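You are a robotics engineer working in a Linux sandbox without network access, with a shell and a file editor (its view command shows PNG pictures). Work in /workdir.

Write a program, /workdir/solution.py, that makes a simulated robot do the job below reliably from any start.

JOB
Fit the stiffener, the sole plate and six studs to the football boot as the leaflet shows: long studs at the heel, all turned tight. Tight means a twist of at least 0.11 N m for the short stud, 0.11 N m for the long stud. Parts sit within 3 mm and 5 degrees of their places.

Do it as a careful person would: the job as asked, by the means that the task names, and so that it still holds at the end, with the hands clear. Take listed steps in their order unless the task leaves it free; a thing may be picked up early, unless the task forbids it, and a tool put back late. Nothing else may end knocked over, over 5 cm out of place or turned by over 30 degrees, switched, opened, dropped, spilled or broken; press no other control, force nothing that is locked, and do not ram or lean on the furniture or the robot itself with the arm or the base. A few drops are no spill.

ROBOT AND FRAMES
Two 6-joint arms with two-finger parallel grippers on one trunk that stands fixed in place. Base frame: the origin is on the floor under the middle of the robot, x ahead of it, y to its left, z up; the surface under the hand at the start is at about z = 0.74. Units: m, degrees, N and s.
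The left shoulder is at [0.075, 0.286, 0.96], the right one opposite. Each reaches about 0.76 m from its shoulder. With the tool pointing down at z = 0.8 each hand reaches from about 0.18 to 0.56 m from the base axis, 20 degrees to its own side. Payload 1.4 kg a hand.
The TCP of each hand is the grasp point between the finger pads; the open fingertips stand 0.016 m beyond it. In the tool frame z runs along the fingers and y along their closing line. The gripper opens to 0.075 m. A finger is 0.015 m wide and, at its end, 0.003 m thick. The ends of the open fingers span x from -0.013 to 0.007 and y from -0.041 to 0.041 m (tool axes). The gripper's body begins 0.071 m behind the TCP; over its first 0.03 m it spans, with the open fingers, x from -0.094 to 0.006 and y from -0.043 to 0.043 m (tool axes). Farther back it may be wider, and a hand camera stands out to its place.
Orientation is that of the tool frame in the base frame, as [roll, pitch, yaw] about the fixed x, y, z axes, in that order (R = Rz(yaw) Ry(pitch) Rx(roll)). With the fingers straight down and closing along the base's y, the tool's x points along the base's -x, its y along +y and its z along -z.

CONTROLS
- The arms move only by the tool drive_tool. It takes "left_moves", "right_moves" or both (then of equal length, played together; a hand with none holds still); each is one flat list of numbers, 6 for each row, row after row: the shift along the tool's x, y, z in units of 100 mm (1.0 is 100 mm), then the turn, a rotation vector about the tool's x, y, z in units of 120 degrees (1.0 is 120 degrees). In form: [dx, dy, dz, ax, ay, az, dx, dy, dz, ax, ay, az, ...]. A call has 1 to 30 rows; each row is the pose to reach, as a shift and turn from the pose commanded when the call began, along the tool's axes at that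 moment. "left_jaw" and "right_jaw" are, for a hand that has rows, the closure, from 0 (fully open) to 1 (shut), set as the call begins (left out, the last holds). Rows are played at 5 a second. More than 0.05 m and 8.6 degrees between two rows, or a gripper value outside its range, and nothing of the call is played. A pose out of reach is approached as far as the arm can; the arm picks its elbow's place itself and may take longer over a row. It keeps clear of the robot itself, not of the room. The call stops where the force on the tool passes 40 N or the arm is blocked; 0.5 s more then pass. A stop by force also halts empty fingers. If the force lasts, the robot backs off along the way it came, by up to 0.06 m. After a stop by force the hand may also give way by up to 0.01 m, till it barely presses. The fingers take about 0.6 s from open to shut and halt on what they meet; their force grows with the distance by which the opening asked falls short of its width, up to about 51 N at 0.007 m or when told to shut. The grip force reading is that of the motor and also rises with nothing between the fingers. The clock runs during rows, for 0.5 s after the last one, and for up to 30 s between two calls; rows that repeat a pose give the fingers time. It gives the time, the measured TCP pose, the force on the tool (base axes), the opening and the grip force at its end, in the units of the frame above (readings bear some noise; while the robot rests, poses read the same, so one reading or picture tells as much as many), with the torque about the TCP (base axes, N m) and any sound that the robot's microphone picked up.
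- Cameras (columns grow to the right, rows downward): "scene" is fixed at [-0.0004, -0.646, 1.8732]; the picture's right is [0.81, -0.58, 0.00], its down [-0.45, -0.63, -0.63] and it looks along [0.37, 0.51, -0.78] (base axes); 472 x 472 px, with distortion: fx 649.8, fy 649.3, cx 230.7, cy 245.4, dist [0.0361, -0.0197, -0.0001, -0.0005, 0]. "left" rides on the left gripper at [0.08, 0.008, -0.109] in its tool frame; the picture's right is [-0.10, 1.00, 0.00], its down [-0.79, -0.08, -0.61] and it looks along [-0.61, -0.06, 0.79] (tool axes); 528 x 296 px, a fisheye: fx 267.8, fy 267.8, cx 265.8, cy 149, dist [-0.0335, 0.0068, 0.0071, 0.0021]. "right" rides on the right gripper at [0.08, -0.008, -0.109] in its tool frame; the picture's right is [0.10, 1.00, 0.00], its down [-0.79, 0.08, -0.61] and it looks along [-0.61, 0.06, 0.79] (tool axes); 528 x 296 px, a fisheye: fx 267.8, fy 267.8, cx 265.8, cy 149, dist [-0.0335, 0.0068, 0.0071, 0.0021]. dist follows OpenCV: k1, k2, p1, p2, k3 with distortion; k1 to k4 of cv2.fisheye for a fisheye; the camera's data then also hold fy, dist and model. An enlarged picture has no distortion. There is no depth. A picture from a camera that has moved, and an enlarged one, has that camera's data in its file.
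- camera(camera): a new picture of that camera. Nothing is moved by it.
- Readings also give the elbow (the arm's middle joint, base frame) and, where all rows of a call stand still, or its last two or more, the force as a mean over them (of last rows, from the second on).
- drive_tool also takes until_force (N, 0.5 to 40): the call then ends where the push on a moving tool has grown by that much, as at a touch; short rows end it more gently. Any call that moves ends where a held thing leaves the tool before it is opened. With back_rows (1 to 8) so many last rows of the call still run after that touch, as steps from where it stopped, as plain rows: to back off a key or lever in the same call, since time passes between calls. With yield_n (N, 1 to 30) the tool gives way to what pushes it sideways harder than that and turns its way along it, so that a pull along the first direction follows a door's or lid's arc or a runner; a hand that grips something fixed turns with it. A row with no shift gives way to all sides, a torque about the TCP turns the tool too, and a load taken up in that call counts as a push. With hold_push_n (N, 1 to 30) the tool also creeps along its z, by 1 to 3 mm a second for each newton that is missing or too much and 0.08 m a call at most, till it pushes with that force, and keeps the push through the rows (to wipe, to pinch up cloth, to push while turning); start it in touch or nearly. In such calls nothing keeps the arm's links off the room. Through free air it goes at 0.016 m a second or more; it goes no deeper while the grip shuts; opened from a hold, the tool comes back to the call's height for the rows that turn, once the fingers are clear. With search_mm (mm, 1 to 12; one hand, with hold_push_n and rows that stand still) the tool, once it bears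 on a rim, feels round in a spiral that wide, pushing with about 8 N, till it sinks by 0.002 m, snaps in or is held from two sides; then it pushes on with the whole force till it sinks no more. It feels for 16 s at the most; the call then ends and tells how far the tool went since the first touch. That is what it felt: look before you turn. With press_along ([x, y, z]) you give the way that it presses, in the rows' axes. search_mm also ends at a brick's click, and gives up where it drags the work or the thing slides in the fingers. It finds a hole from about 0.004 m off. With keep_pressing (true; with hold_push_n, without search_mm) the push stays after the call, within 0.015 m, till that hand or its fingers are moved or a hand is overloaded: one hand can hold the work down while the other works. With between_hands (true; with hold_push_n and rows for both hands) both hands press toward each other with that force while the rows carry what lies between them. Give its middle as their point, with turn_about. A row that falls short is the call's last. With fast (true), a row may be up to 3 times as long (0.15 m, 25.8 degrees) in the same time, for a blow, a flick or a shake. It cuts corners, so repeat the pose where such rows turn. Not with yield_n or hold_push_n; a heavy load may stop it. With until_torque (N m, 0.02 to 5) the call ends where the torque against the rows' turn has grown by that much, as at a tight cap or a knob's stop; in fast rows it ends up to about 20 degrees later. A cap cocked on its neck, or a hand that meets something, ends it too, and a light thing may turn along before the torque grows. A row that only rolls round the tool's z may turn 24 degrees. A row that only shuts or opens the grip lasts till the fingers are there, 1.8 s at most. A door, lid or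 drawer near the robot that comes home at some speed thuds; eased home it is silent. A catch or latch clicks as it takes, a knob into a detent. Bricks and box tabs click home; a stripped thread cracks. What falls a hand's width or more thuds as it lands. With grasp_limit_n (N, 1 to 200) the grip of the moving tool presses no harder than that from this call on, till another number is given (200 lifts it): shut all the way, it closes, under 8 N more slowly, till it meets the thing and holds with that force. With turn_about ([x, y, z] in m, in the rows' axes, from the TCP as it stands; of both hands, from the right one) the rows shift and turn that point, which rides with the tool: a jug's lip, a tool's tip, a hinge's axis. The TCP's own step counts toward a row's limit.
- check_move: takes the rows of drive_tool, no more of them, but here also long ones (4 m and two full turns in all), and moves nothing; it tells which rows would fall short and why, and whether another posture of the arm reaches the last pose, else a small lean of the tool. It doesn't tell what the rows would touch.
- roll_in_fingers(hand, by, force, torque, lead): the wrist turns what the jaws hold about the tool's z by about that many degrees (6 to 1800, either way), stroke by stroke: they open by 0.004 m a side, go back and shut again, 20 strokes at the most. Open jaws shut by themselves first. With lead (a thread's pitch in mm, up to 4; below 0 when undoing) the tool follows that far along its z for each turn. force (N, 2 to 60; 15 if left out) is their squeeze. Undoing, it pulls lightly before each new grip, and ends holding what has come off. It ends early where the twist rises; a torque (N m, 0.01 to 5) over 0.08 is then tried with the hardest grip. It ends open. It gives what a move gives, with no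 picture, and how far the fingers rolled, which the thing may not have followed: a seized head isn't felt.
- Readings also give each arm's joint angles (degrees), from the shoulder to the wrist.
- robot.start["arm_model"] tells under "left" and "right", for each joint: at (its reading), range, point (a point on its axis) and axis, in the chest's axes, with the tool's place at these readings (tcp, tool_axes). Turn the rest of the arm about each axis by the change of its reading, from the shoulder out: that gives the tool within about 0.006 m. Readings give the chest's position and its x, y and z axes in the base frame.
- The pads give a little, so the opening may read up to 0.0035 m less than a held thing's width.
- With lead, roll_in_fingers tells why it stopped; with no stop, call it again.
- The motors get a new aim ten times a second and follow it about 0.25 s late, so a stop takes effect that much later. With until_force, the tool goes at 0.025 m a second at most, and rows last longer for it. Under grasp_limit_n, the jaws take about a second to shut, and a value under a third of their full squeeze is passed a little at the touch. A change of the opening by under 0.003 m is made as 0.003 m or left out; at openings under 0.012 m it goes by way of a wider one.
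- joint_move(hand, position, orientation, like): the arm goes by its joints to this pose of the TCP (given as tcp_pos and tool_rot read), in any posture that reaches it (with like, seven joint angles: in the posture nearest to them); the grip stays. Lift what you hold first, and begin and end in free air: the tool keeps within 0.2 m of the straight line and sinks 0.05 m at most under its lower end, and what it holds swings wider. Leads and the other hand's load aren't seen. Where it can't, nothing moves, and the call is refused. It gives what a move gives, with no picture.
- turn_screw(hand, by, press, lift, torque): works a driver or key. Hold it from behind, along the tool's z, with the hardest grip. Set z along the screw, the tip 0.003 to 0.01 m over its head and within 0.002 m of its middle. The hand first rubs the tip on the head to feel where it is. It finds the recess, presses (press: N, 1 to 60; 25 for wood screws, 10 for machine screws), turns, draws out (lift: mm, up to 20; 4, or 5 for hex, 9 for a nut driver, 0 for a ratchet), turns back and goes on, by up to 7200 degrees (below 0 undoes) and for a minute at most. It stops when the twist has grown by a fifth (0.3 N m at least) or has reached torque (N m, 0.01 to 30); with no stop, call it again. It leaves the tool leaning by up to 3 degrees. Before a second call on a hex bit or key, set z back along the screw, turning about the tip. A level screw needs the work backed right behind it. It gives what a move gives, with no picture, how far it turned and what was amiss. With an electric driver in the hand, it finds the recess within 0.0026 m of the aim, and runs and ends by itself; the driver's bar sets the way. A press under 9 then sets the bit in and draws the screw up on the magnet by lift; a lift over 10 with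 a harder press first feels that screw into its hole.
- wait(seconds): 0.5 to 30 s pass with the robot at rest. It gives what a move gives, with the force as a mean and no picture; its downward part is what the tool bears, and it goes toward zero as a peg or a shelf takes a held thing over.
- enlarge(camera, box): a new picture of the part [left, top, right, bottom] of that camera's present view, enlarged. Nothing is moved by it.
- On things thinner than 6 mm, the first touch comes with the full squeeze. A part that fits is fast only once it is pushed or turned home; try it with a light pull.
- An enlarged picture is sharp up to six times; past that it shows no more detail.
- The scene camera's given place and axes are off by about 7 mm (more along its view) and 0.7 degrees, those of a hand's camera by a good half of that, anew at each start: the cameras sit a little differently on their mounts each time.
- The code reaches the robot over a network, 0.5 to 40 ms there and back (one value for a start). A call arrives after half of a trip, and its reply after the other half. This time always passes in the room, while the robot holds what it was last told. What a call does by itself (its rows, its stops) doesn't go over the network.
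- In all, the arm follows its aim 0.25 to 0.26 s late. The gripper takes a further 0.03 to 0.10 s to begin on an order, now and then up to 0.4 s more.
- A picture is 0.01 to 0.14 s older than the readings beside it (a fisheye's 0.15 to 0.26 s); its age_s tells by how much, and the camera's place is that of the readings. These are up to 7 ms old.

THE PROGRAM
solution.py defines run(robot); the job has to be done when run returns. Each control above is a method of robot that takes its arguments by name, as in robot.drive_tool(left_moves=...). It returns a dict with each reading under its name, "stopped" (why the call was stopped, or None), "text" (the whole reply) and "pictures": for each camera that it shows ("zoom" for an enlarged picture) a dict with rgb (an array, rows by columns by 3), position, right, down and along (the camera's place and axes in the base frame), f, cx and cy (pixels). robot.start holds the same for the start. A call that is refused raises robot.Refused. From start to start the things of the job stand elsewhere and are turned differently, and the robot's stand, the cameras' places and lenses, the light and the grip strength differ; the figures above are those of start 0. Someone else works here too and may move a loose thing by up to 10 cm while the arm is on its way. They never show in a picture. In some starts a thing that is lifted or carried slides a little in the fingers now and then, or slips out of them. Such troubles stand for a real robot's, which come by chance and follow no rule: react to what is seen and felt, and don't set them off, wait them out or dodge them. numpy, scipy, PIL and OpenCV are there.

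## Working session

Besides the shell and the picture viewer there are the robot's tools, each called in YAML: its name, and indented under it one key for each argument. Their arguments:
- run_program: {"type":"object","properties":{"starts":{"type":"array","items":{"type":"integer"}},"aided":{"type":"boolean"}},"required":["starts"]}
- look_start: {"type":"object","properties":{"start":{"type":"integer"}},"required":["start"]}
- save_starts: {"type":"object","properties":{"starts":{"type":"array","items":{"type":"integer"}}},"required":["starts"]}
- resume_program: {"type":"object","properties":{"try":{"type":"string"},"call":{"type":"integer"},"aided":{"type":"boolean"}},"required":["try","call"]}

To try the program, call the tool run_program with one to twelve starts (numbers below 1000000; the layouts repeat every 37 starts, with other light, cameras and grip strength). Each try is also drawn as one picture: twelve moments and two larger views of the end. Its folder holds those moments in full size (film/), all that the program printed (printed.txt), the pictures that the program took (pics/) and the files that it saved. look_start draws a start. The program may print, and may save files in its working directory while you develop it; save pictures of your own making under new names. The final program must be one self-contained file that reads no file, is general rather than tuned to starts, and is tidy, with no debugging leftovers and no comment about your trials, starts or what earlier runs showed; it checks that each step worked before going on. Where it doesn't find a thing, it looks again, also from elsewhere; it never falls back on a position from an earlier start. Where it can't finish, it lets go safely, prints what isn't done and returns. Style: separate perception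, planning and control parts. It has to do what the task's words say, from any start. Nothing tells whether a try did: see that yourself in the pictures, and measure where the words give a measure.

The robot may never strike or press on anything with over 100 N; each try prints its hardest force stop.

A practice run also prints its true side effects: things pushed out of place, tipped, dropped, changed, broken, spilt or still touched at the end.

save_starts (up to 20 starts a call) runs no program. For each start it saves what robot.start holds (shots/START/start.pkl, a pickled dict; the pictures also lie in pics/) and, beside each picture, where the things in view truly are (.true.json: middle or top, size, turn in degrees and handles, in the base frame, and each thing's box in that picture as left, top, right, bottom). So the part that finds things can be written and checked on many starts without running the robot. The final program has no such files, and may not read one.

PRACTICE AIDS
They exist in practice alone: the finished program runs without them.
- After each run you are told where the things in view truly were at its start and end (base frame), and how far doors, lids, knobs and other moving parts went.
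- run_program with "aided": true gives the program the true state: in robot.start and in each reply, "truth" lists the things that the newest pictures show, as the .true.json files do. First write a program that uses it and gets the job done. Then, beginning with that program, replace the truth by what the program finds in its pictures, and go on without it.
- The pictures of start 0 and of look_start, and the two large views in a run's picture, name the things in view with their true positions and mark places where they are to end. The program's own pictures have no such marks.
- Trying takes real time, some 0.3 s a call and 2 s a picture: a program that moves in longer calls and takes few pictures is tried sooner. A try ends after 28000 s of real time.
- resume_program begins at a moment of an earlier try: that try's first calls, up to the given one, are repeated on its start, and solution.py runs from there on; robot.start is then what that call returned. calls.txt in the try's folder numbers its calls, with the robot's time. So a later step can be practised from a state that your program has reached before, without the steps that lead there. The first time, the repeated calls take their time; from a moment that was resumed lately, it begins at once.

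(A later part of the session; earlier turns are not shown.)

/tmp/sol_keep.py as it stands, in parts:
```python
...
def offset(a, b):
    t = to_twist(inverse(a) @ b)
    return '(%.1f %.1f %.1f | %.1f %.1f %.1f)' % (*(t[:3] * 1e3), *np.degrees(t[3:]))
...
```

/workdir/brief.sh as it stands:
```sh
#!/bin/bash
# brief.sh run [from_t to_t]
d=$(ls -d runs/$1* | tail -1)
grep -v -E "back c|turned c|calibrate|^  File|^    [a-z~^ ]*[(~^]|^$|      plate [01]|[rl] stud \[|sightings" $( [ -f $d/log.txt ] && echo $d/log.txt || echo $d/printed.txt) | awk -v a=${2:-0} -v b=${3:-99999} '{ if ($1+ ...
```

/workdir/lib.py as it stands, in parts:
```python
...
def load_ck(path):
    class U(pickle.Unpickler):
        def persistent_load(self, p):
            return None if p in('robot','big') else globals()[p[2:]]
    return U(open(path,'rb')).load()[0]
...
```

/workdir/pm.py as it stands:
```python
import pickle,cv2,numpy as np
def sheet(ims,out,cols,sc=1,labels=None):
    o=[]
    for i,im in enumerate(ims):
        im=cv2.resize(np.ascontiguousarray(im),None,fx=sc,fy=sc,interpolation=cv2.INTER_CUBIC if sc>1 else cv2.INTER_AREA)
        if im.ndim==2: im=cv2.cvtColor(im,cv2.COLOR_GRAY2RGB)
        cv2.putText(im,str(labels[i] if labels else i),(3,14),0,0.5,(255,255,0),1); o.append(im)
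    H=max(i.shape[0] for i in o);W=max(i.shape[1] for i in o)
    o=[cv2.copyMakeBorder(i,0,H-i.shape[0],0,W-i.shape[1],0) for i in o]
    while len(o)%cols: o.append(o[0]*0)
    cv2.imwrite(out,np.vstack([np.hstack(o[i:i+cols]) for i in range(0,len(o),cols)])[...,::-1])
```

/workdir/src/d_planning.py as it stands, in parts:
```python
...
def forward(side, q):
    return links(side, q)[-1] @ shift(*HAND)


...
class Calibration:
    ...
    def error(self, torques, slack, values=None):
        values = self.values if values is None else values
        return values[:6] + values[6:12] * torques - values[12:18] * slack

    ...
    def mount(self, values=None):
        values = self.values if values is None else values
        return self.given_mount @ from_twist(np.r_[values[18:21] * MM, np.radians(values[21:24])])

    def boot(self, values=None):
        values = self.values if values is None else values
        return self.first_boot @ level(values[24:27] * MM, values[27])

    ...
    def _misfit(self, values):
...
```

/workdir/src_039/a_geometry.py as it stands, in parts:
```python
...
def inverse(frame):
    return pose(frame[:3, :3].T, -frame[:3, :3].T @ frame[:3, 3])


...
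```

run_program:
  starts: [100,101,102,103,104,105,106,107,108,109,110,111]

```text
start 100: the program ran to its end; ended at 598 s after 479 calls; force stops 0; side effects: none; picture: runs/043_start100/film.png
truly, at the start (base frame, m): stiffener middle [0.555, 0.275, 0.746], turned -109.0 degrees; sole plate middle [0.425, 0.299, 0.746], turned -105.0 degrees; short stud middle [0.422, -0.23, 0.763], turned -123.0 degrees; short stud middle [0.367, -0.314, 0.763], turned -123.0 degrees; short stud middle [0.464, -0.258, 0.763], turned -123.0 degrees; short stud middle [0.436, -0.3, 0.763], turned -123.0 degrees; long stud middle [0.394, -0.272, 0.765], turned -123.0 degrees; long stud middle [0.409, -0.341, 0.765], turned -123.0 degrees; stud block middle [0.415, -0.286, 0.749], turned -123.0 degrees
truly, at the end (base frame, m): stiffener middle [0.531, 0.032, 0.869], turned 90.0 degrees; sole plate middle [0.531, 0.0, 0.871], turned -90.0 degrees; short stud middle [0.558, -0.034, 0.879], turned -137.0 degrees; short stud middle [0.557, -0.088, 0.879], turned -82.0 degrees; short stud middle [0.502, -0.034, 0.879], turned -134.0 degrees; short stud middle [0.51, -0.088, 0.879], turned -140.0 degrees; long stud middle [0.549, 0.1, 0.881], turned -66.0 degrees; long stud middle [0.511, 0.1, 0.881], turned -62.0 degrees; stud block middle [0.415, -0.286, 0.749], turned -124.0 degrees
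All parts are fitted and tight.

start 101: the program ran to its end; ended at 621 s after 494 calls; force stops 0; side effects: none; picture: runs/043_start101/film.png
truly, at the start (base frame, m): stiffener middle [0.523, 0.22, 0.746], turned -98.0 degrees; sole plate middle [0.412, 0.314, 0.746], turned -97.0 degrees; short stud middle [0.407, -0.183, 0.763], turned -56.0 degrees; short stud middle [0.463, -0.266, 0.763], turned -56.0 degrees; short stud middle [0.449, -0.155, 0.763], turned -56.0 degrees; short stud middle [0.477, -0.196, 0.763], turned -56.0 degrees; long stud middle [0.435, -0.224, 0.765], turned -56.0 degrees; long stud middle [0.505, -0.238, 0.765], turned -56.0 degrees; stud block middle [0.456, -0.21, 0.749], turned -56.0 degrees
truly, at the end (base frame, m): stiffener middle [0.53, 0.032, 0.869], turned -90.0 degrees; sole plate middle [0.531, 0.0, 0.871], turned -90.0 degrees; short stud middle [0.557, -0.088, 0.879], turned -82.0 degrees; short stud middle [0.558, -0.034, 0.879], turned -17.0 degrees; short stud middle [0.51, -0.088, 0.879], turned -79.0 degrees; short stud middle [0.502, -0.034, 0.879], turned -74.0 degrees; long stud middle [0.549, 0.1, 0.881], turned -65.0 degrees; long stud middle [0.511, 0.1, 0.881], turned -2.0 degrees; stud block middle [0.456, -0.211, 0.749], turned -56.0 degrees
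All parts are fitted and tight.

start 102: the program ran to its end; ended at 729 s after 557 calls; force stops 0; side effects: none; picture: runs/043_start102/film.png
truly, at the start (base frame, m): stiffener middle [0.58, 0.29, 0.746], turned -76.0 degrees; sole plate middle [0.39, 0.186, 0.746], turned -70.0 degrees; short stud middle [0.399, -0.171, 0.763], turned -53.0 degrees; short stud middle [0.459, -0.25, 0.763], turned -53.0 degrees; short stud middle [0.438, -0.14, 0.763], turned -53.0 degrees; short stud middle [0.469, -0.18, 0.763], turned -53.0 degrees; long stud middle [0.429, -0.211, 0.765], turned -53.0 degrees; long stud middle [0.499, -0.22, 0.765], turned -53.0 degrees; stud block middle [0.449, -0.195, 0.749], turned -53.0 degrees
truly, at the end (base frame, m): stiffener middle [0.531, 0.032, 0.869], turned -90.0 degrees; sole plate middle [0.531, 0.0, 0.871], turned -90.0 degrees; short stud middle [0.557, -0.088, 0.879], turned -82.0 degrees; short stud middle [0.558, -0.034, 0.879], turned -77.0 degrees; short stud middle [0.51, -0.088, 0.879], turned -20.0 degrees; short stud middle [0.502, -0.034, 0.879], turned -134.0 degrees; long stud middle [0.549, 0.1, 0.881], turned -66.0 degrees; long stud middle [0.511, 0.1, 0.881], turned -65.0 degrees; stud block middle [0.448, -0.196, 0.749], turned -53.0 degrees
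Trouble: the left camera doesn't see the sole plate where it should be.
All parts are fitted and tight.

start 103: the program ran to its end; ended at 569 s after 446 calls; force stops 0; side effects: none; picture: runs/043_start103/film.png
truly, at the start (base frame, m): stiffener middle [0.642, 0.294, 0.746], turned -124.0 degrees; sole plate middle [0.483, 0.286, 0.746], turned -82.0 degrees; short stud middle [0.347, -0.125, 0.763], turned -53.0 degrees; short stud middle [0.408, -0.205, 0.763], turned -53.0 degrees; short stud middle [0.387, -0.095, 0.763], turned -53.0 degrees; short stud middle [0.417, -0.135, 0.763], turned -53.0 degrees; long stud middle [0.377, -0.165, 0.765], turned -53.0 degrees; long stud middle [0.448, -0.175, 0.765], turned -53.0 degrees; stud block middle [0.397, -0.15, 0.749], turned -53.0 degrees
truly, at the end (base frame, m): stiffener middle [0.53, 0.032, 0.869], turned 90.0 degrees; sole plate middle [0.53, 0.0, 0.871], turned -90.0 degrees; short stud middle [0.557, -0.088, 0.879], turned -141.0 degrees; short stud middle [0.558, -0.034, 0.879], turned -75.0 degrees; short stud middle [0.51, -0.088, 0.879], turned -77.0 degrees; short stud middle [0.502, -0.034, 0.879], turned -73.0 degrees; long stud middle [0.549, 0.1, 0.881], turned -64.0 degrees; long stud middle [0.511, 0.1, 0.881], turned -66.0 degrees; stud block middle [0.397, -0.15, 0.749], turned -53.0 degrees
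All parts are fitted and tight.

start 104: the program ran to its end; ended at 537 s after 440 calls; force stops 0; side effects: none; picture: runs/043_start104/film.png
truly, at the start (base frame, m): stiffener middle [0.566, 0.336, 0.746], turned -75.0 degrees; sole plate middle [0.382, 0.298, 0.746], turned -64.0 degrees; short stud middle [0.392, -0.106, 0.763], turned -121.0 degrees; short stud middle [0.34, -0.191, 0.763], turned -121.0 degrees; short stud middle [0.435, -0.132, 0.763], turned -121.0 degrees; short stud middle [0.409, -0.174, 0.763], turned -121.0 degrees; long stud middle [0.366, -0.149, 0.765], turned -121.0 degrees; long stud middle [0.383, -0.217, 0.765], turned -121.0 degrees; stud block middle [0.387, -0.161, 0.749], turned -121.0 degrees
truly, at the end (base frame, m): stiffener middle [0.53, 0.032, 0.869], turned -90.0 degrees; sole plate middle [0.531, -0.001, 0.871], turned -90.0 degrees; short stud middle [0.51, -0.088, 0.879], turned -140.0 degrees; short stud middle [0.557, -0.088, 0.879], turned 158.0 degrees; short stud middle [0.502, -0.034, 0.879], turned -133.0 degrees; short stud middle [0.558, -0.034, 0.879], turned -137.0 degrees; long stud middle [0.511, 0.1, 0.881], turned -122.0 degrees; long stud middle [0.549, 0.1, 0.881], turned -66.0 degrees; stud block middle [0.386, -0.161, 0.749], turned -122.0 degrees
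All parts are fitted and tight.

start 105: the program ran to its end; ended at 559 s after 445 calls; force stops 0; side effects: none; picture: runs/043_start105/film.png
truly, at the start (base frame, m): stiffener middle [0.626, 0.314, 0.746], turned -84.0 degrees; sole plate middle [0.466, 0.276, 0.746], turned -107.0 degrees; short stud middle [0.449, -0.198, 0.763], turned -112.0 degrees; short stud middle [0.412, -0.291, 0.763], turned -112.0 degrees; short stud middle [0.495, -0.217, 0.763], turned -112.0 degrees; short stud middle [0.477, -0.263, 0.763], turned -112.0 degrees; long stud middle [0.43, -0.244, 0.765], turned -112.0 degrees; long stud middle [0.458, -0.309, 0.765], turned -112.0 degrees; stud block middle [0.453, -0.254, 0.749], turned -112.0 degrees
truly, at the end (base frame, m): stiffener middle [0.53, 0.032, 0.869], turned -90.0 degrees; sole plate middle [0.531, 0.0, 0.871], turned -90.0 degrees; short stud middle [0.558, -0.034, 0.879], turned -137.0 degrees; short stud middle [0.557, -0.088, 0.879], turned -81.0 degrees; short stud middle [0.502, -0.034, 0.879], turned -133.0 degrees; short stud middle [0.51, -0.088, 0.879], turned -79.0 degrees; long stud middle [0.549, 0.1, 0.881], turned -125.0 degrees; long stud middle [0.511, 0.1, 0.881], turned -63.0 degrees; stud block middle [0.453, -0.253, 0.749], turned -112.0 degrees
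All parts are fitted and tight.

start 106: the program ran to its end; ended at 543 s after 424 calls; force stops 0; side effects: none; picture: runs/043_start106/film.png
truly, at the start (base frame, m): stiffener middle [0.583, 0.3, 0.746], turned -107.0 degrees; sole plate middle [0.389, 0.283, 0.746], turned -112.0 degrees; short stud middle [0.378, -0.204, 0.763], turned -51.0 degrees; short stud middle [0.441, -0.282, 0.763], turned -51.0 degrees; short stud middle [0.417, -0.173, 0.763], turned -51.0 degrees; short stud middle [0.448, -0.212, 0.763], turned -51.0 degrees; long stud middle [0.41, -0.243, 0.765], turned -51.0 degrees; long stud middle [0.48, -0.25, 0.765], turned -51.0 degrees; stud block middle [0.429, -0.227, 0.749], turned -51.0 degrees
truly, at the end (base frame, m): stiffener middle [0.53, 0.031, 0.869], turned 90.0 degrees; sole plate middle [0.53, 0.0, 0.871], turned -90.0 degrees; short stud middle [0.557, -0.088, 0.879], turned -82.0 degrees; short stud middle [0.51, -0.088, 0.879], turned -19.0 degrees; short stud middle [0.558, -0.034, 0.879], turned -77.0 degrees; short stud middle [0.502, -0.034, 0.879], turned -13.0 degrees; long stud middle [0.549, 0.1, 0.881], turned -65.0 degrees; long stud middle [0.511, 0.1, 0.881], turned -3.0 degrees; stud block middle [0.429, -0.227, 0.749], turned -51.0 degrees
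All parts are fitted and tight.

start 107: the program ran to its end; ended at 559 s after 453 calls; force stops 0; side effects: none; picture: runs/043_start107/film.png
truly, at the start (base frame, m): stiffener middle [0.612, 0.308, 0.746], turned -71.0 degrees; sole plate middle [0.373, 0.293, 0.746], turned -80.0 degrees; short stud middle [0.375, -0.237, 0.763], turned -86.0 degrees; short stud middle [0.381, -0.337, 0.763], turned -86.0 degrees; short stud middle [0.425, -0.234, 0.763], turned -86.0 degrees; short stud middle [0.428, -0.284, 0.763], turned -86.0 degrees; long stud middle [0.378, -0.287, 0.765], turned -86.0 degrees; long stud middle [0.431, -0.334, 0.765], turned -86.0 degrees; stud block middle [0.403, -0.285, 0.749], turned -86.0 degrees
truly, at the end (base frame, m): stiffener middle [0.531, 0.032, 0.869], turned -90.0 degrees; sole plate middle [0.531, 0.0, 0.871], turned -90.0 degrees; short stud middle [0.557, -0.088, 0.879], turned -81.0 degrees; short stud middle [0.558, -0.034, 0.879], turned -76.0 degrees; short stud middle [0.502, -0.034, 0.879], turned -74.0 degrees; short stud middle [0.51, -0.088, 0.879], turned -78.0 degrees; long stud middle [0.549, 0.1, 0.881], turned -5.0 degrees; long stud middle [0.511, 0.1, 0.881], turned -63.0 degrees; stud block middle [0.402, -0.285, 0.749], turned -86.0 degrees
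All parts are fitted and tight.

start 108: the program ran to its end; ended at 595 s after 458 calls; force stops 0; side effects: none; picture: runs/043_start108/film.png
truly, at the start (base frame, m): stiffener middle [0.566, 0.344, 0.746], turned -127.0 degrees; sole plate middle [0.39, 0.169, 0.746], turned -117.0 degrees; short stud middle [0.395, -0.168, 0.763], turned -92.0 degrees; short stud middle [0.39, -0.267, 0.763], turned -92.0 degrees; short stud middle [0.444, -0.17, 0.763], turned -92.0 degrees; short stud middle [0.442, -0.22, 0.763], turned -92.0 degrees; long stud middle [0.392, -0.217, 0.765], turned -92.0 degrees; long stud middle [0.44, -0.269, 0.765], turned -92.0 degrees; stud block middle [0.417, -0.219, 0.749], turned -92.0 degrees
truly, at the end (base frame, m): stiffener middle [0.53, 0.032, 0.869], turned 90.0 degrees; sole plate middle [0.531, 0.0, 0.871], turned -90.0 degrees; short stud middle [0.558, -0.034, 0.879], turned -77.0 degrees; short stud middle [0.557, -0.088, 0.879], turned -81.0 degrees; short stud middle [0.502, -0.034, 0.879], turned -134.0 degrees; short stud middle [0.51, -0.088, 0.879], turned -80.0 degrees; long stud middle [0.549, 0.1, 0.881], turned -126.0 degrees; long stud middle [0.511, 0.1, 0.881], turned -64.0 degrees; stud block middle [0.417, -0.218, 0.749], turned -92.0 degrees
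All parts are fitted and tight.

start 109: the program ran to its end; ended at 835 s after 629 calls; force stops 0; side effects: none; picture: runs/043_start109/film.png
truly, at the start (base frame, m): stiffener middle [0.665, 0.306, 0.746], turned -78.0 degrees; sole plate middle [0.448, 0.287, 0.746], turned -71.0 degrees; short stud middle [0.491, -0.259, 0.763], turned -57.0 degrees; short stud middle [0.546, -0.342, 0.763], turned -57.0 degrees; short stud middle [0.533, -0.231, 0.763], turned -57.0 degrees; short stud middle [0.56, -0.273, 0.763], turned -57.0 degrees; long stud middle [0.519, -0.301, 0.765], turned -57.0 degrees; long stud middle [0.588, -0.315, 0.765], turned -57.0 degrees; stud block middle [0.54, -0.287, 0.749], turned -57.0 degrees
truly, at the end (base frame, m): stiffener middle [0.53, 0.032, 0.869], turned -90.0 degrees; sole plate middle [0.53, 0.0, 0.871], turned -90.0 degrees; short stud middle [0.557, -0.088, 0.879], turned -19.0 degrees; short stud middle [0.51, -0.088, 0.879], turned -18.0 degrees; short stud middle [0.558, -0.034, 0.879], turned -75.0 degrees; short stud middle [0.502, -0.034, 0.879], turned -12.0 degrees; long stud middle [0.549, 0.1, 0.881], turned -9.0 degrees; long stud middle [0.511, 0.1, 0.881], turned -1.0 degrees; stud block middle [0.539, -0.287, 0.749], turned -57.0 degrees
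Trouble: a stud has slid in the fingers.
Trouble: a stud has slid in the fingers.
Trouble: a stud has slid in the fingers.
Trouble: a stud has slid in the fingers.
All parts are fitted and tight.

start 110: the program ran to its end; ended at 601 s after 474 calls; force stops 0; side effects: none; picture: runs/043_start110/film.png
truly, at the start (base frame, m): stiffener middle [0.521, 0.285, 0.746], turned -123.0 degrees; sole plate middle [0.382, 0.214, 0.746], turned -103.0 degrees; short stud middle [0.471, -0.182, 0.763], turned -115.0 degrees; short stud middle [0.43, -0.273, 0.763], turned -115.0 degrees; short stud middle [0.517, -0.203, 0.763], turned -115.0 degrees; short stud middle [0.496, -0.249, 0.763], turned -115.0 degrees; long stud middle [0.451, -0.228, 0.765], turned -115.0 degrees; long stud middle [0.475, -0.294, 0.765], turned -115.0 degrees; stud block middle [0.473, -0.238, 0.749], turned -115.0 degrees
truly, at the end (base frame, m): stiffener middle [0.531, 0.031, 0.869], turned -90.0 degrees; sole plate middle [0.531, -0.001, 0.871], turned -90.0 degrees; short stud middle [0.558, -0.034, 0.879], turned 163.0 degrees; short stud middle [0.557, -0.088, 0.879], turned -82.0 degrees; short stud middle [0.502, -0.034, 0.879], turned -133.0 degrees; short stud middle [0.51, -0.088, 0.879], turned -79.0 degrees; long stud middle [0.549, 0.1, 0.881], turned -126.0 degrees; long stud middle [0.511, 0.1, 0.881], turned -64.0 degrees; stud block middle [0.473, -0.238, 0.749], turned -115.0 degrees
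Trouble: the left camera doesn't see the stiffener where it should be.
All parts are fitted and tight.

start 111: the program ran to its end; ended at 511 s after 400 calls; force stops 0; side effects: none; picture: runs/043_start111/film.png
truly, at the start (base frame, m): sole plate middle [0.46, 0.34, 0.746], turned -82.0 degrees; short stud middle [0.369, -0.21, 0.763], turned -78.0 degrees; short stud middle [0.39, -0.308, 0.763], turned -78.0 degrees; short stud middle [0.418, -0.2, 0.763], turned -78.0 degrees; short stud middle [0.428, -0.248, 0.763], turned -78.0 degrees; long stud middle [0.379, -0.259, 0.765], turned -78.0 degrees; long stud middle [0.439, -0.297, 0.765], turned -78.0 degrees; stud block middle [0.404, -0.254, 0.749], turned -78.0 degrees
truly, at the end (base frame, m): stiffener middle [0.53, 0.032, 0.869], turned -90.0 degrees; sole plate middle [0.531, 0.0, 0.871], turned -90.0 degrees; short stud middle [0.557, -0.088, 0.879], turned -82.0 degrees; short stud middle [0.558, -0.034, 0.879], turned -77.0 degrees; short stud middle [0.51, -0.088, 0.879], turned -80.0 degrees; short stud middle [0.502, -0.034, 0.879], turned -75.0 degrees; long stud middle [0.549, 0.1, 0.881], turned -5.0 degrees; long stud middle [0.511, 0.1, 0.881], turned -63.0 degrees; stud block middle [0.403, -0.254, 0.749], turned -78.0 degrees
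All parts are fitted and tight.
```

```bash
cd /workdir && ./brief.sh 043_start109 200 900 | grep -v "stud block\| r hex\|stock\|CHECKPOINT st\|^    " | cut -c1-100 | head -64; for d in runs/043_*; do echo "$d: $(grep pulled $d/log.txt | awk '{printf "%.1f ", $4}') held $(grep -c ' held (' $d/log.txt)"; done
```

```text
  206  192 transfer 5 40 -21.1927 40 hex 35.0
  210  195 approach (3.9 1.0 6.4 | 0.0 0.0 0.3) 41.1449
  218  202 approach (0.2 0.4 -0.8 | 0.0 0.0 0.5) 40.3208
  225  209 approach (-0.6 0.1 -0.5 | 0.0 0.0 0.5) 40.1879
  227  210 gap 0.013
CHECKPOINT held0 211
  236  215 held (3.1 2.0 13.3 | 0.4 -1.5 128.6) slid (0.1 -1.6 1.0 | -0.6 0.2 -0.8)
  247  222 held (-0.8 1.4 13.8 | 1.2 -1.2 129.1) slid (0.0 -1.4 0.5 | 0.0 -0.0 -0.7)
  251  224 pressed model (-0.9 -1.3 1.0 | -0.1 -0.1 129.7)
  256  227 pulled 1.8808 [-1.31  0.33  2.05]
  265  235 transfer 4 40 43.6583 45 hex 40.0
  270  238 approach (2.9 -3.1 8.4 | 0.0 0.0 -0.0) 40.9812
  278  246 approach (-0.2 -0.5 -1.4 | 0.0 0.0 0.0) 40.0153
  282  251 approach (0.2 -0.8 0.7 | 0.0 0.0 0.1) 40.1591
  284  252 gap 0.0128
CHECKPOINT held2 253
  292  257 held (2.0 -1.8 12.1 | -0.1 -2.0 134.9) slid (-2.4 0.3 1.0 | -1.1 0.2 0.2)
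  302  264 held (-1.5 2.7 15.2 | 0.8 -3.1 135.2) slid (-1.0 -0.8 1.1 | -1.3 0.1 0.4)
  310  271 held (-2.0 -1.8 12.6 | 0.2 -2.6 134.7) slid (-2.2 -0.6 0.4 | -1.1 0.1 0.1)
  318  277 held (-1.6 0.5 13.6 | 0.5 -2.9 134.5) slid (-1.9 0.6 0.4 | -1.1 0.1 0.2)
  323  281 held (-0.1 1.3 13.5 | 0.7 -2.6 134.8) slid (-2.0 0.1 0.5 | -0.8 0.1 0.5)
  325  284 held (-0.2 1.2 13.5 | 0.7 -2.8 134.2) slid (-2.1 -0.3 0.5 | -1.0 0.0 -0.1)
  330  289 held (-0.5 2.0 14.1 | 0.9 -2.4 135.0) slid (-1.3 -0.8 0.8 | -0.6 0.0 0.7)
  346  296 pressed model (-1.6 1.5 1.3 | -0.1 -0.8 134.3)
  351  299 pulled 1.1161 [0.45 1.61 2.57]
  361  307 transfer 1 40 -30.9121 42 hex 25.0
  364  310 approach (2.7 0.7 8.8 | 0.0 0.0 0.0) 41.1213
  369  315 approach (0.6 -0.6 -0.4 | 0.0 0.0 -0.0) 40.4671
  371  316 gap 0.0128
CHECKPOINT held1 317
  382  321 held (1.5 0.0 10.2 | 0.4 -1.3 130.3) slid (0.0 -2.4 0.4 | -0.4 0.0 -1.2)
  394  328 held (-2.7 1.5 11.8 | 1.2 -1.8 130.1) slid (1.3 -1.7 0.8 | -0.3 -0.3 -1.8)
  404  335 held (1.1 0.5 10.3 | 0.3 -1.7 130.8) slid (-0.2 -2.5 0.0 | -0.4 0.0 -0.9)
  416  342 held (-0.2 1.3 10.8 | 0.2 -2.4 130.0) slid (0.2 -1.5 0.2 | -0.4 -0.1 -1.6)
  420  344 pressed model (-0.5 -1.6 1.7 | -0.6 -1.0 131.5)
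  424  347 pulled 1.4432 [-0.57  1.19  3.51]
  434  355 transfer 2 40 -26.0416 48 hex 30.0
  438  358 approach (3.1 2.9 7.3 | 0.0 0.0 0.2) 40.7228
  446  366 approach (1.1 1.7 2.2 | 0.0 0.0 0.2) 40.1944
  451  371 approach (0.8 1.6 0.6 | 0.0 0.0 0.1) 39.8554
  457  376 approach (-0.1 -0.0 0.0 | 0.0 0.0 0.1) 39.5637
  459  377 gap 0.0128
CHECKPOINT held3 378
  469  382 held (3.3 -0.1 11.2 | 0.0 -0.8 136.8) slid (-0.8 -1.9 0.6 | -0.6 0.3 -0.8)
  472  385 held (-1.1 2.0 13.4 | 1.4 -1.3 137.8) slid (-0.1 -2.4 0.8 | -0.4 -0.0 -0.0)
  479  392 held (-0.0 1.6 12.8 | 1.0 -1.4 137.3) slid (-0.0 -2.4 0.6 | -0.4 -0.1 -0.4)
  483  396 held (-0.7 1.2 12.8 | 0.7 -1.4 138.4) slid (-0.0 -2.4 0.4 | -0.4 0.1 0.5)
  487  398 pressed model (-1.6 -1.3 1.6 | -0.0 -0.2 137.8)
  492  401 pulled 1.0973 [-0.1   1.88  3.46]
  503  409 transfer 3 45 -26.0022 56 hex 30.0
  506  412 approach (3.8 2.9 8.0 | 0.0 0.0 0.3) 45.9214
  511  417 approach (-0.9 -0.0 -1.0 | 0.0 0.0 0.1) 44.8874
  521  425 approach (0.9 0.8 1.1 | 0.0 0.0 0.2) 45.1767
  523  426 gap 0.0128
CHECKPOINT held5 427
  533  431 held (-2.2 -6.0 7.9 | -1.3 -1.8 148.3) slid (-1.5 4.9 -2.1 | -1.2 0.9 2.7)
Trouble: a stud has slid in the fingers.
  533  431 snapshot o169 0.0748 0.0128
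  538  437 pulled 5.1851 [-6.26  1.95  8.26]
CHECKPOINT held5 442
  561  447 held (0.3 1.4 11.8 | 1.7 -0.1 146.2) slid (-1.2 -2.1 -1.3 | 0.6 -0.4 0.5)
  563  450 held (-0.2 -5.6 13.9 | 2.0 0.8 144.4) slid (-5.1 2.8 0.5 | 1.2 -0.4 -1.4)
Trouble: a stud has slid in the fingers.
  563  450 snapshot o174 0.0748 0.0128
runs/043_start100: 0.6 0.4 0.3 0.0 0.3 0.7  held 14
runs/043_start101: 0.4 -0.2 0.7 0.7 0.4 0.2  held 18
runs/043_start102: -0.0 0.0 0.3 -0.1 0.4 0.5  held 25
runs/043_start103: 9.3 0.7 1.0 0.8 0.6 0.5 0.6  held 17
runs/043_start104: 1.1 0.9 0.7 0.4 0.7 0.6  held 18
runs/043_start105: -0.2 0.1 0.3 -0.1 0.4 0.2  held 21
runs/043_start106: 0.1 0.4 0.7 0.5 0.5 0.4  held 15
runs/043_start107: 0.6 0.8 0.4 0.4 0.6 0.4  held 17
runs/043_start108: 0.3 0.5 0.4 0.4 0.7 0.4  held 21
runs/043_start109: 1.9 1.1 1.4 1.1 5.2 13.8 7.9 0.8 7.7 0.6  held 36
runs/043_start110: 0.7 0.5 0.7 0.8 0.9 0.7  held 14
runs/043_start111: 0.5 0.6 0.4 0.2 0.6 0.2  held 16
```

```bash
cd /workdir && grep calibration runs/043_start109/log.txt | cut -c1-330; awk '$1>=523 && $1<=600' runs/043_start109/log.txt | grep -v "^  File\|^    [a-z~^ ]*[(~^]" | cut -c1-130 | head -50; cat ov.py | head -30
```

```text
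   35   38 calibration [ -0.65  -0.21   0.06   3.47   3.19  -0.59   0.08   0.06   0.03   0.28   0.58   0.5    0.12   0.01   0.01   0.04   0.1    0.12  -1.87  -1.02   0.8    0.23  -0.05   0.33 -20.08 -10.29   0.57   1.17] misfit 0.892 {1: array([0.41, 1.11, 0.5 , 0.91, 0.66, 0.64]), -1: array([-0.2 , -1.35, -1.18, -0.85, -0.76, -
   70   76 calibration [ -0.32   0.22   0.33   6.72   1.27  -0.47   0.1    0.04   0.03   0.14   0.44   0.49   0.11   0.01   0.01   0.17   0.06   0.07   2.62  -6.28  -2.34   0.11   0.62  -0.02  18.27 -35.68   2.61   1.11] misfit 1.6618 {1: array([0.15, 0.84, 0.53, 0.67, 0.69, 0.55]), -1: array([-0.21, -1.4 , -1.03, -0.61, -0.6 , 
  523  426 gap 0.0128
  533  430   o167 r stud [517.62 103.7  882.79] yaw 57.0 tilt 0.8 0.65 34
  533  430       plate 0.21 15 (1.7 2.2 1.0 | -0.2 0.0 -0.0) (-1.7 -4.0 9.1 | 0.8 -1.1 146.6)
  533  431   o168 l stud [527.7  107.38 875.69] yaw 56.4 tilt 0.4 0.17 11
  533  431       plate 0.82 106 (-2.3 -1.0 -2.3 | -0.2 0.4 -0.4) (-1.4 -6.4 6.7 | -0.1 -0.8 146.8)
  533  431 held (-2.2 -6.0 7.9 | -1.3 -1.8 148.3) slid (-1.5 4.9 -2.1 | -1.2 0.9 2.7)
  533  431 snapshot o169 0.0748 0.0128
  538  437 pulled 5.1851 [-6.26  1.95  8.26]
  561  446   o170 r stud [523.78 103.3  887.81] yaw 55.4 tilt 2.0 0.74 40
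  561  446       plate 0.16 12 (0.6 2.1 2.4 | -0.0 -0.0 0.0) (-0.1 2.4 12.7 | 2.7 0.2 144.9)
  561  447   o171 l stud [534.71 104.96 880.56] yaw 54.4 tilt 2.7 0.19 12
  561  447       plate 0.92 126 (-1.7 -1.3 -1.8 | -0.1 0.4 -0.4) (0.2 0.8 11.1 | 3.2 -0.3 144.8)
  561  447 held (0.3 1.4 11.8 | 1.7 -0.1 146.2) slid (-1.2 -2.1 -1.3 | 0.6 -0.4 0.5)
  563  449   o172 r stud [524.09 105.54 887.91] yaw 56.1 tilt 2.2 0.62 33
  563  449       plate 0.89 59 (2.0 8.1 2.0 | 0.1 0.2 -0.1) (-3.8 -3.4 12.8 | 2.7 0.2 145.8)
  563  450   o173 l stud [527.87 106.28 883.88] yaw 53.6 tilt 1.6 0.64 44
  563  450       plate 0.96 128 (-1.5 -1.3 -2.0 | -0.2 0.4 -0.4) (-1.2 -6.1 14.5 | 1.5 0.7 144.1)
  563  450 held (-0.2 -5.6 13.9 | 2.0 0.8 144.4) slid (-5.1 2.8 0.5 | 1.2 -0.4 -1.4)
  563  450 snapshot o174 0.0748 0.0128
  568  456 pulled 13.7637 [-5.64  0.16 13.87]
  590  464   o175 r stud [522.08 100.63 882.68] yaw 54.2 tilt 0.5 0.48 28
  590  464       plate 0.29 19 (2.9 2.0 3.1 | -0.1 -0.0 -0.1) (0.2 0.6 7.0 | 0.7 -0.2 143.8)
  590  465   o176 r stud [522.84 100.99 881.36] yaw 56.4 tilt 6.8 0.65 41
  590  465       plate 0.29 19 (2.9 2.1 3.0 | -0.1 -0.0 -0.1) (-0.1 1.3 5.7 | -6.4 6.1 145.7)
  590  466   o177 l stud [531.07 103.34 874.08] yaw 56.0 tilt 6.3 0.41 24
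  590  466       plate 0.84 102 (-1.3 -1.7 -1.6 | -0.2 0.3 -0.4) (1.6 -2.5 4.5 | -6.1 5.6 146.1)
  590  466 held (1.9 -1.7 5.2 | -7.0 6.7 151.2) slid (-2.5 -2.7 -1.6 | 3.4 6.7 5.6)
  600  472   o178 r stud [523.23 107.43 884.86] yaw 56.1 tilt 1.2 0.32 21
  600  472       plate 0.20 15 (0.8 2.7 3.0 | 0.1 0.1 0.1) (-4.4 1.5 9.1 | 1.2 -0.8 145.6)
  600  473   o179 r stud [527.56 104.99 890.52] yaw 60.2 tilt 2.4 0.66 29
  600  473       plate 0.19 14 (0.8 2.7 3.0 | -0.0 0.1 0.1) (-2.0 5.7 14.7 | 0.5 -3.2 149.7)
  600  474   o180 l stud [537.79 107.06 881.38] yaw 59.4 tilt 2.1 0.17 9
  600  474       plate 0.91 119 (-1.2 -1.7 -1.6 | -0.3 0.3 -0.4) (-2.3 4.2 11.9 | 0.6 -3.1 149.8)
  600  474 held (-2.6 4.4 13.4 | -4.1 -2.6 150.7) slid (0.2 -3.9 3.5 | -1.9 3.8 5.0)
  600  474 snapshot o181 0.0748 0.0128
import sys,glob,cv2,os
from pm import sheet
d=sys.argv[1]; d=d if os.path.isdir(d) else sorted(glob.glob('runs/%s*'%d))[-1]
F=sorted(glob.glob(d+'/o*%s*.jpg'%(sys.argv[2] if len(sys.argv)>2 else '')))
if len(sys.argv)>3: F=eval('F[%s]'%sys.argv[3])
cols=int(sys.argv[4]) if len(sys.argv)>4 else 4
ims=[cv2.imread(f)[...,::-1] for f in F]
sheet(ims,'v/a.png',cols,min(1.5,2000/cols/max(i.shape[1] for i in ims)),[os.path.basename(f)[1:-4] for f in F]); print(len(F))
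```

```bash
cd /workdir && awk '$1>=35 && $1<=71' runs/043_start109/log.txt | cut -c1-110; python - <<'E'
from lib import *
j=load_ck('runs/043_start109/ck_step1.pkl')
for arm in (j.left,j.right):
    c=arm.calibration; m=c._misfit(c.values)
    print(arm.side,'prior',m[:28]); print('fingers',m[28:34])
    seat=inverse(c.mount())
    print(offset(np.eye(4),c.fingers[0]@seat))
    for k,(q,t,s,un,w) in enumerate(c.records):
        tool=forward(arm.side,q+c.error(t,s))
        print(q.round(0),s.round(1),offset(np.eye(4),un@seat@inverse(tool)@c.boot()), m[34+6*k:40+6*k].round(1))
E
for d in runs/043_* runs/039_*; do echo "$d $(grep ' calibration ' $d/log.txt | sed -E 's/.*misfit ([0-9.]+).*/\1/' | tr '\n' ' ')"; done
```

```text
   35   38   o022 l calibrate [516.28   3.62 865.98] yaw -89.9 tilt 0.0 0.91 274
   35   38 calibration [ -0.65  -0.21   0.06   3.47   3.19  -0.59   0.08   0.06   0.03   0.28   0.58   0.5    
   41   42 fingers 1.0
   44   46   o024 r spot boot [545.66  21.73 894.45] yaw -90.5 tilt 7.2 0.86 286
   47   49   o026 r calibrate [536.86  21.44 886.1 ] yaw -90.7 tilt 7.2 0.94 308
   49   52   o028 r calibrate [514.95   5.03 863.17] yaw -90.6 tilt 1.8 0.98 410
   53   55   o030 r calibrate [498.18   4.25 864.59] yaw -89.8 tilt 0.5 0.94 259
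   55   58   o032 r calibrate [498.62   5.84 866.1 ] yaw -91.0 tilt 0.4 0.91 244
   58   61   o034 r calibrate [497.71   3.2  868.87] yaw -89.6 tilt 0.2 0.98 411
   61   64   o036 r calibrate [499.86   2.44 869.08] yaw -89.3 tilt 0.3 0.96 353
   63   67   o038 r calibrate [504.06   4.9  868.4 ] yaw -89.6 tilt 0.1 0.95 329
   65   70   o040 r calibrate [500.03   5.36 868.11] yaw -89.0 tilt 0.4 0.99 346
   68   73   o042 r calibrate [500.46   4.11 868.38] yaw -89.9 tilt 0.1 0.95 284
   70   76   o044 r calibrate [500.08   5.02 868.59] yaw -89.5 tilt 0.1 0.98 334
   70   76 calibration [ -0.32   0.22   0.33   6.72   1.27  -0.47   0.1    0.04   0.03   0.14   0.44   0.49   
left prior [-0.33 -0.1   0.03  1.73  1.59 -0.3   0.16  0.84 -1.07 -0.1   0.28 -0.05 -0.15  0.05  0.25 -0.4  -0.79 -0.44 -0.47 -0.25  0.2   0.58 -0.13  0.82 -0.67 -0.34  0.23  0.23]
fingers [-0.15  0.44 -0.16  0.01 -0.08 -0.02]
(-0.0 0.1 -0.0 | 0.0 -0.1 -0.0)
[-38.  29.  70.  52.  -0.   0.] [-1.  1. -1. -1. -1.  1.] (-0.3 -0.3 -0.3 | -0.0 0.0 0.0) [-0.7 -0.7 -0.8 -0.   0.2  0.4]
[-36.  31.  74.  48.  23. -46.] [ 1.  1.  1. -1.  1. -1.] (0.3 0.2 0.0 | 0.0 -0.1 -0.2) [ 0.9  0.3  0.1  0.3 -0.2 -1.6]
[-25.  31.  76.  47. -28.  46.] [ 1. -1.  1. -1. -1.  1.] (-0.2 0.5 -0.4 | 0.1 -0.0 0.2) [-0.6  1.1 -1.1  0.6 -0.4  1.4]
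[-26.  34.  81.  20. -29.  27.] [-1.  1.  1. -1. -1. -1.] (-0.3 -0.3 0.5 | -0.2 -0.0 0.2) [-0.5 -0.6  1.  -1.1 -0.4  1.4]
[-39.  34.  81.  21.  22. -26.] [-1.  1. -1.  1.  1. -1.] (-0.4 0.5 -0.2 | 0.1 0.1 0.1) [-1.1  1.1 -0.4  0.7  0.6  0.9]
[-25.  25.  93.  17.  -3.   1.] [ 1. -1.  1. -1. -1.  1.] (0.1 0.1 0.3 | -0.1 -0.0 -0.0) [ 0.3  0.3  0.7 -0.5 -0.4 -0.2]
[-38.  34.  84.  10.  -3.   1.] [-1.   1.  -1.  -1.  -0.8  1. ] (0.8 0.2 0.2 | 0.1 0.1 -0.4) [ 2.2  0.4  0.5  0.8  1.8 -3.3]
[-34.  29.  74.  49.   6. -19.] [ 1. -1. -1.  1.  1. -1.] (-0.2 -0.1 0.0 | 0.0 -0.0 -0.0) [-0.4 -0.3  0.1  0.3 -0.2 -0. ]
[-25.  28.  90.  22. -17.  20.] [ 1. -1.  1. -1. -1.  1.] (0.1 -0.5 0.5 | 0.0 0.1 0.1) [ 0.4 -1.   1.2  0.1  0.5  0.6]
[-36.  27.  91.  16.   5.  -8.] [-1. -1.  1. -1.  1. -1.] (0.0 -0.2 -0.5 | 0.0 -0.0 -0.1) [ 0.1 -0.6 -1.3  0.3  0.2 -0.9]
right prior [-0.16  0.11  0.16  3.36  0.63 -0.24  0.93  0.11 -0.98 -0.79 -0.21 -0.13 -0.3   0.06 -0.2   1.89 -1.17 -0.89  0.66 -1.57 -0.58  0.28  1.55 -0.04  0.61 -1.19  1.04  0.22]
fingers [ 0.55 -0.54 -0.97  0.06 -0.06  0.72]
(0.1 -0.1 -0.2 | 0.1 -0.1 0.7)
[37. 33. 65. 53.  0. -1.] [ 1.  1. -1. -1.  1. -1.] (-0.5 -2.9 0.5 | -0.1 -0.0 0.0) [-1.7 -6.6  1.  -0.8 -0.2  0.1]
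[ 27.  31.  73.  47.  24. -46.] [-1. -1.  1. -1.  1. -1.] (-0.5 -3.0 -0.0 | 0.1 -0.1 -0.1) [-1.6 -7.4 -0.1  0.8 -0.7 -0.7]
[ 39.  29.  77.  44. -26.  46.] [ 1. -1.  1. -1. -1.  1.] (-0.3 0.1 -0.3 | 0.0 -0.1 -0.1) [-0.6  0.3 -0.9  0.2 -0.3 -0.5]
[ 41.  33.  82.  17. -27.  26.] [ 1.  1.  1. -1. -1. -1.] (0.7 0.5 -0.1 | 0.1 -0.0 0.0) [ 1.7  1.2 -0.1  0.5 -0.5  0.2]
[ 28.  32.  85.  14.  24. -27.] [-1. -1.  1. -1.  1. -1.] (0.2 -0.4 0.3 | 0.1 -0.0 0.0) [ 0.5 -1.   0.6  0.9 -0.3  0.2]
[27. 23. 96. 13. -2.  0.] [-1. -1.  1. -1. -1.  1.] (-0.4 0.4 0.6 | -0.0 0.2 0.0) [-0.9  1.   1.7 -0.2  1.8  0.1]
[41. 32. 87.  5. -1.  1.] [ 1.  1. -1. -1.  1.  1.] (-0.8 -0.1 -0.1 | -0.0 -0.0 0.2) [-1.9 -0.4 -0.1 -0.3 -0.5  1.8]
[ 34.  26.  77.  45.   8. -20.] [-1. -1. -1.  1.  1. -1.] (0.5 1.1 0.0 | 0.1 -0.1 -0.3) [ 1.1  2.8 -0.3  0.5 -0.4 -2.5]
[ 35.  26.  93.  18. -16.  19.] [ 1. -1.  1. -1. -1.  1.] (0.3 0.4 -0.3 | 0.0 0.1 0.3) [ 1.   0.4 -0.5  0.2  0.6  2.2]
[35. 26. 93. 12.  7. -8.] [ 1. -1.  1. -1.  1. -1.] (1.1 0.5 -0.5 | 0.0 -0.0 -0.1) [ 2.8  1.1 -1.3  0.2 -0.4 -0.6]
runs/043_start100 1.1692 0.5489 
runs/043_start101 0.8295 1.0897 
runs/043_start102 1.093 1.0964 
runs/043_start103 0.6526 0.9864 
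runs/043_start104 0.9038 0.8222 
runs/043_start105 0.8469 1.1225 
runs/043_start106 0.7867 1.3224 
runs/043_start107 0.8284 0.8962 
runs/043_start108 1.0448 1.0637 
runs/043_start109 0.892 1.6618 
runs/043_start110 0.7551 0.8238 
runs/043_start111 0.9364 0.7946 
runs/039_start17 1.0859 1.0493 
runs/039_start18 0.8114 0.9718 
runs/039_start19 0.8294 1.09 
runs/039_start22 0.878 0.9616 
runs/039_start24 0.9284 1.1063 
runs/039_start26 1.3127 0.8309 
runs/039_start27 0.8949 0.9478 
runs/039_start28 0.7993 0.9843 
runs/039_start29 1.076 1.1149 
runs/039_start32 0.917 0.9651 
runs/039_start33 0.8535 0.752 
runs/039_start6 0.8485 0.8793 
```

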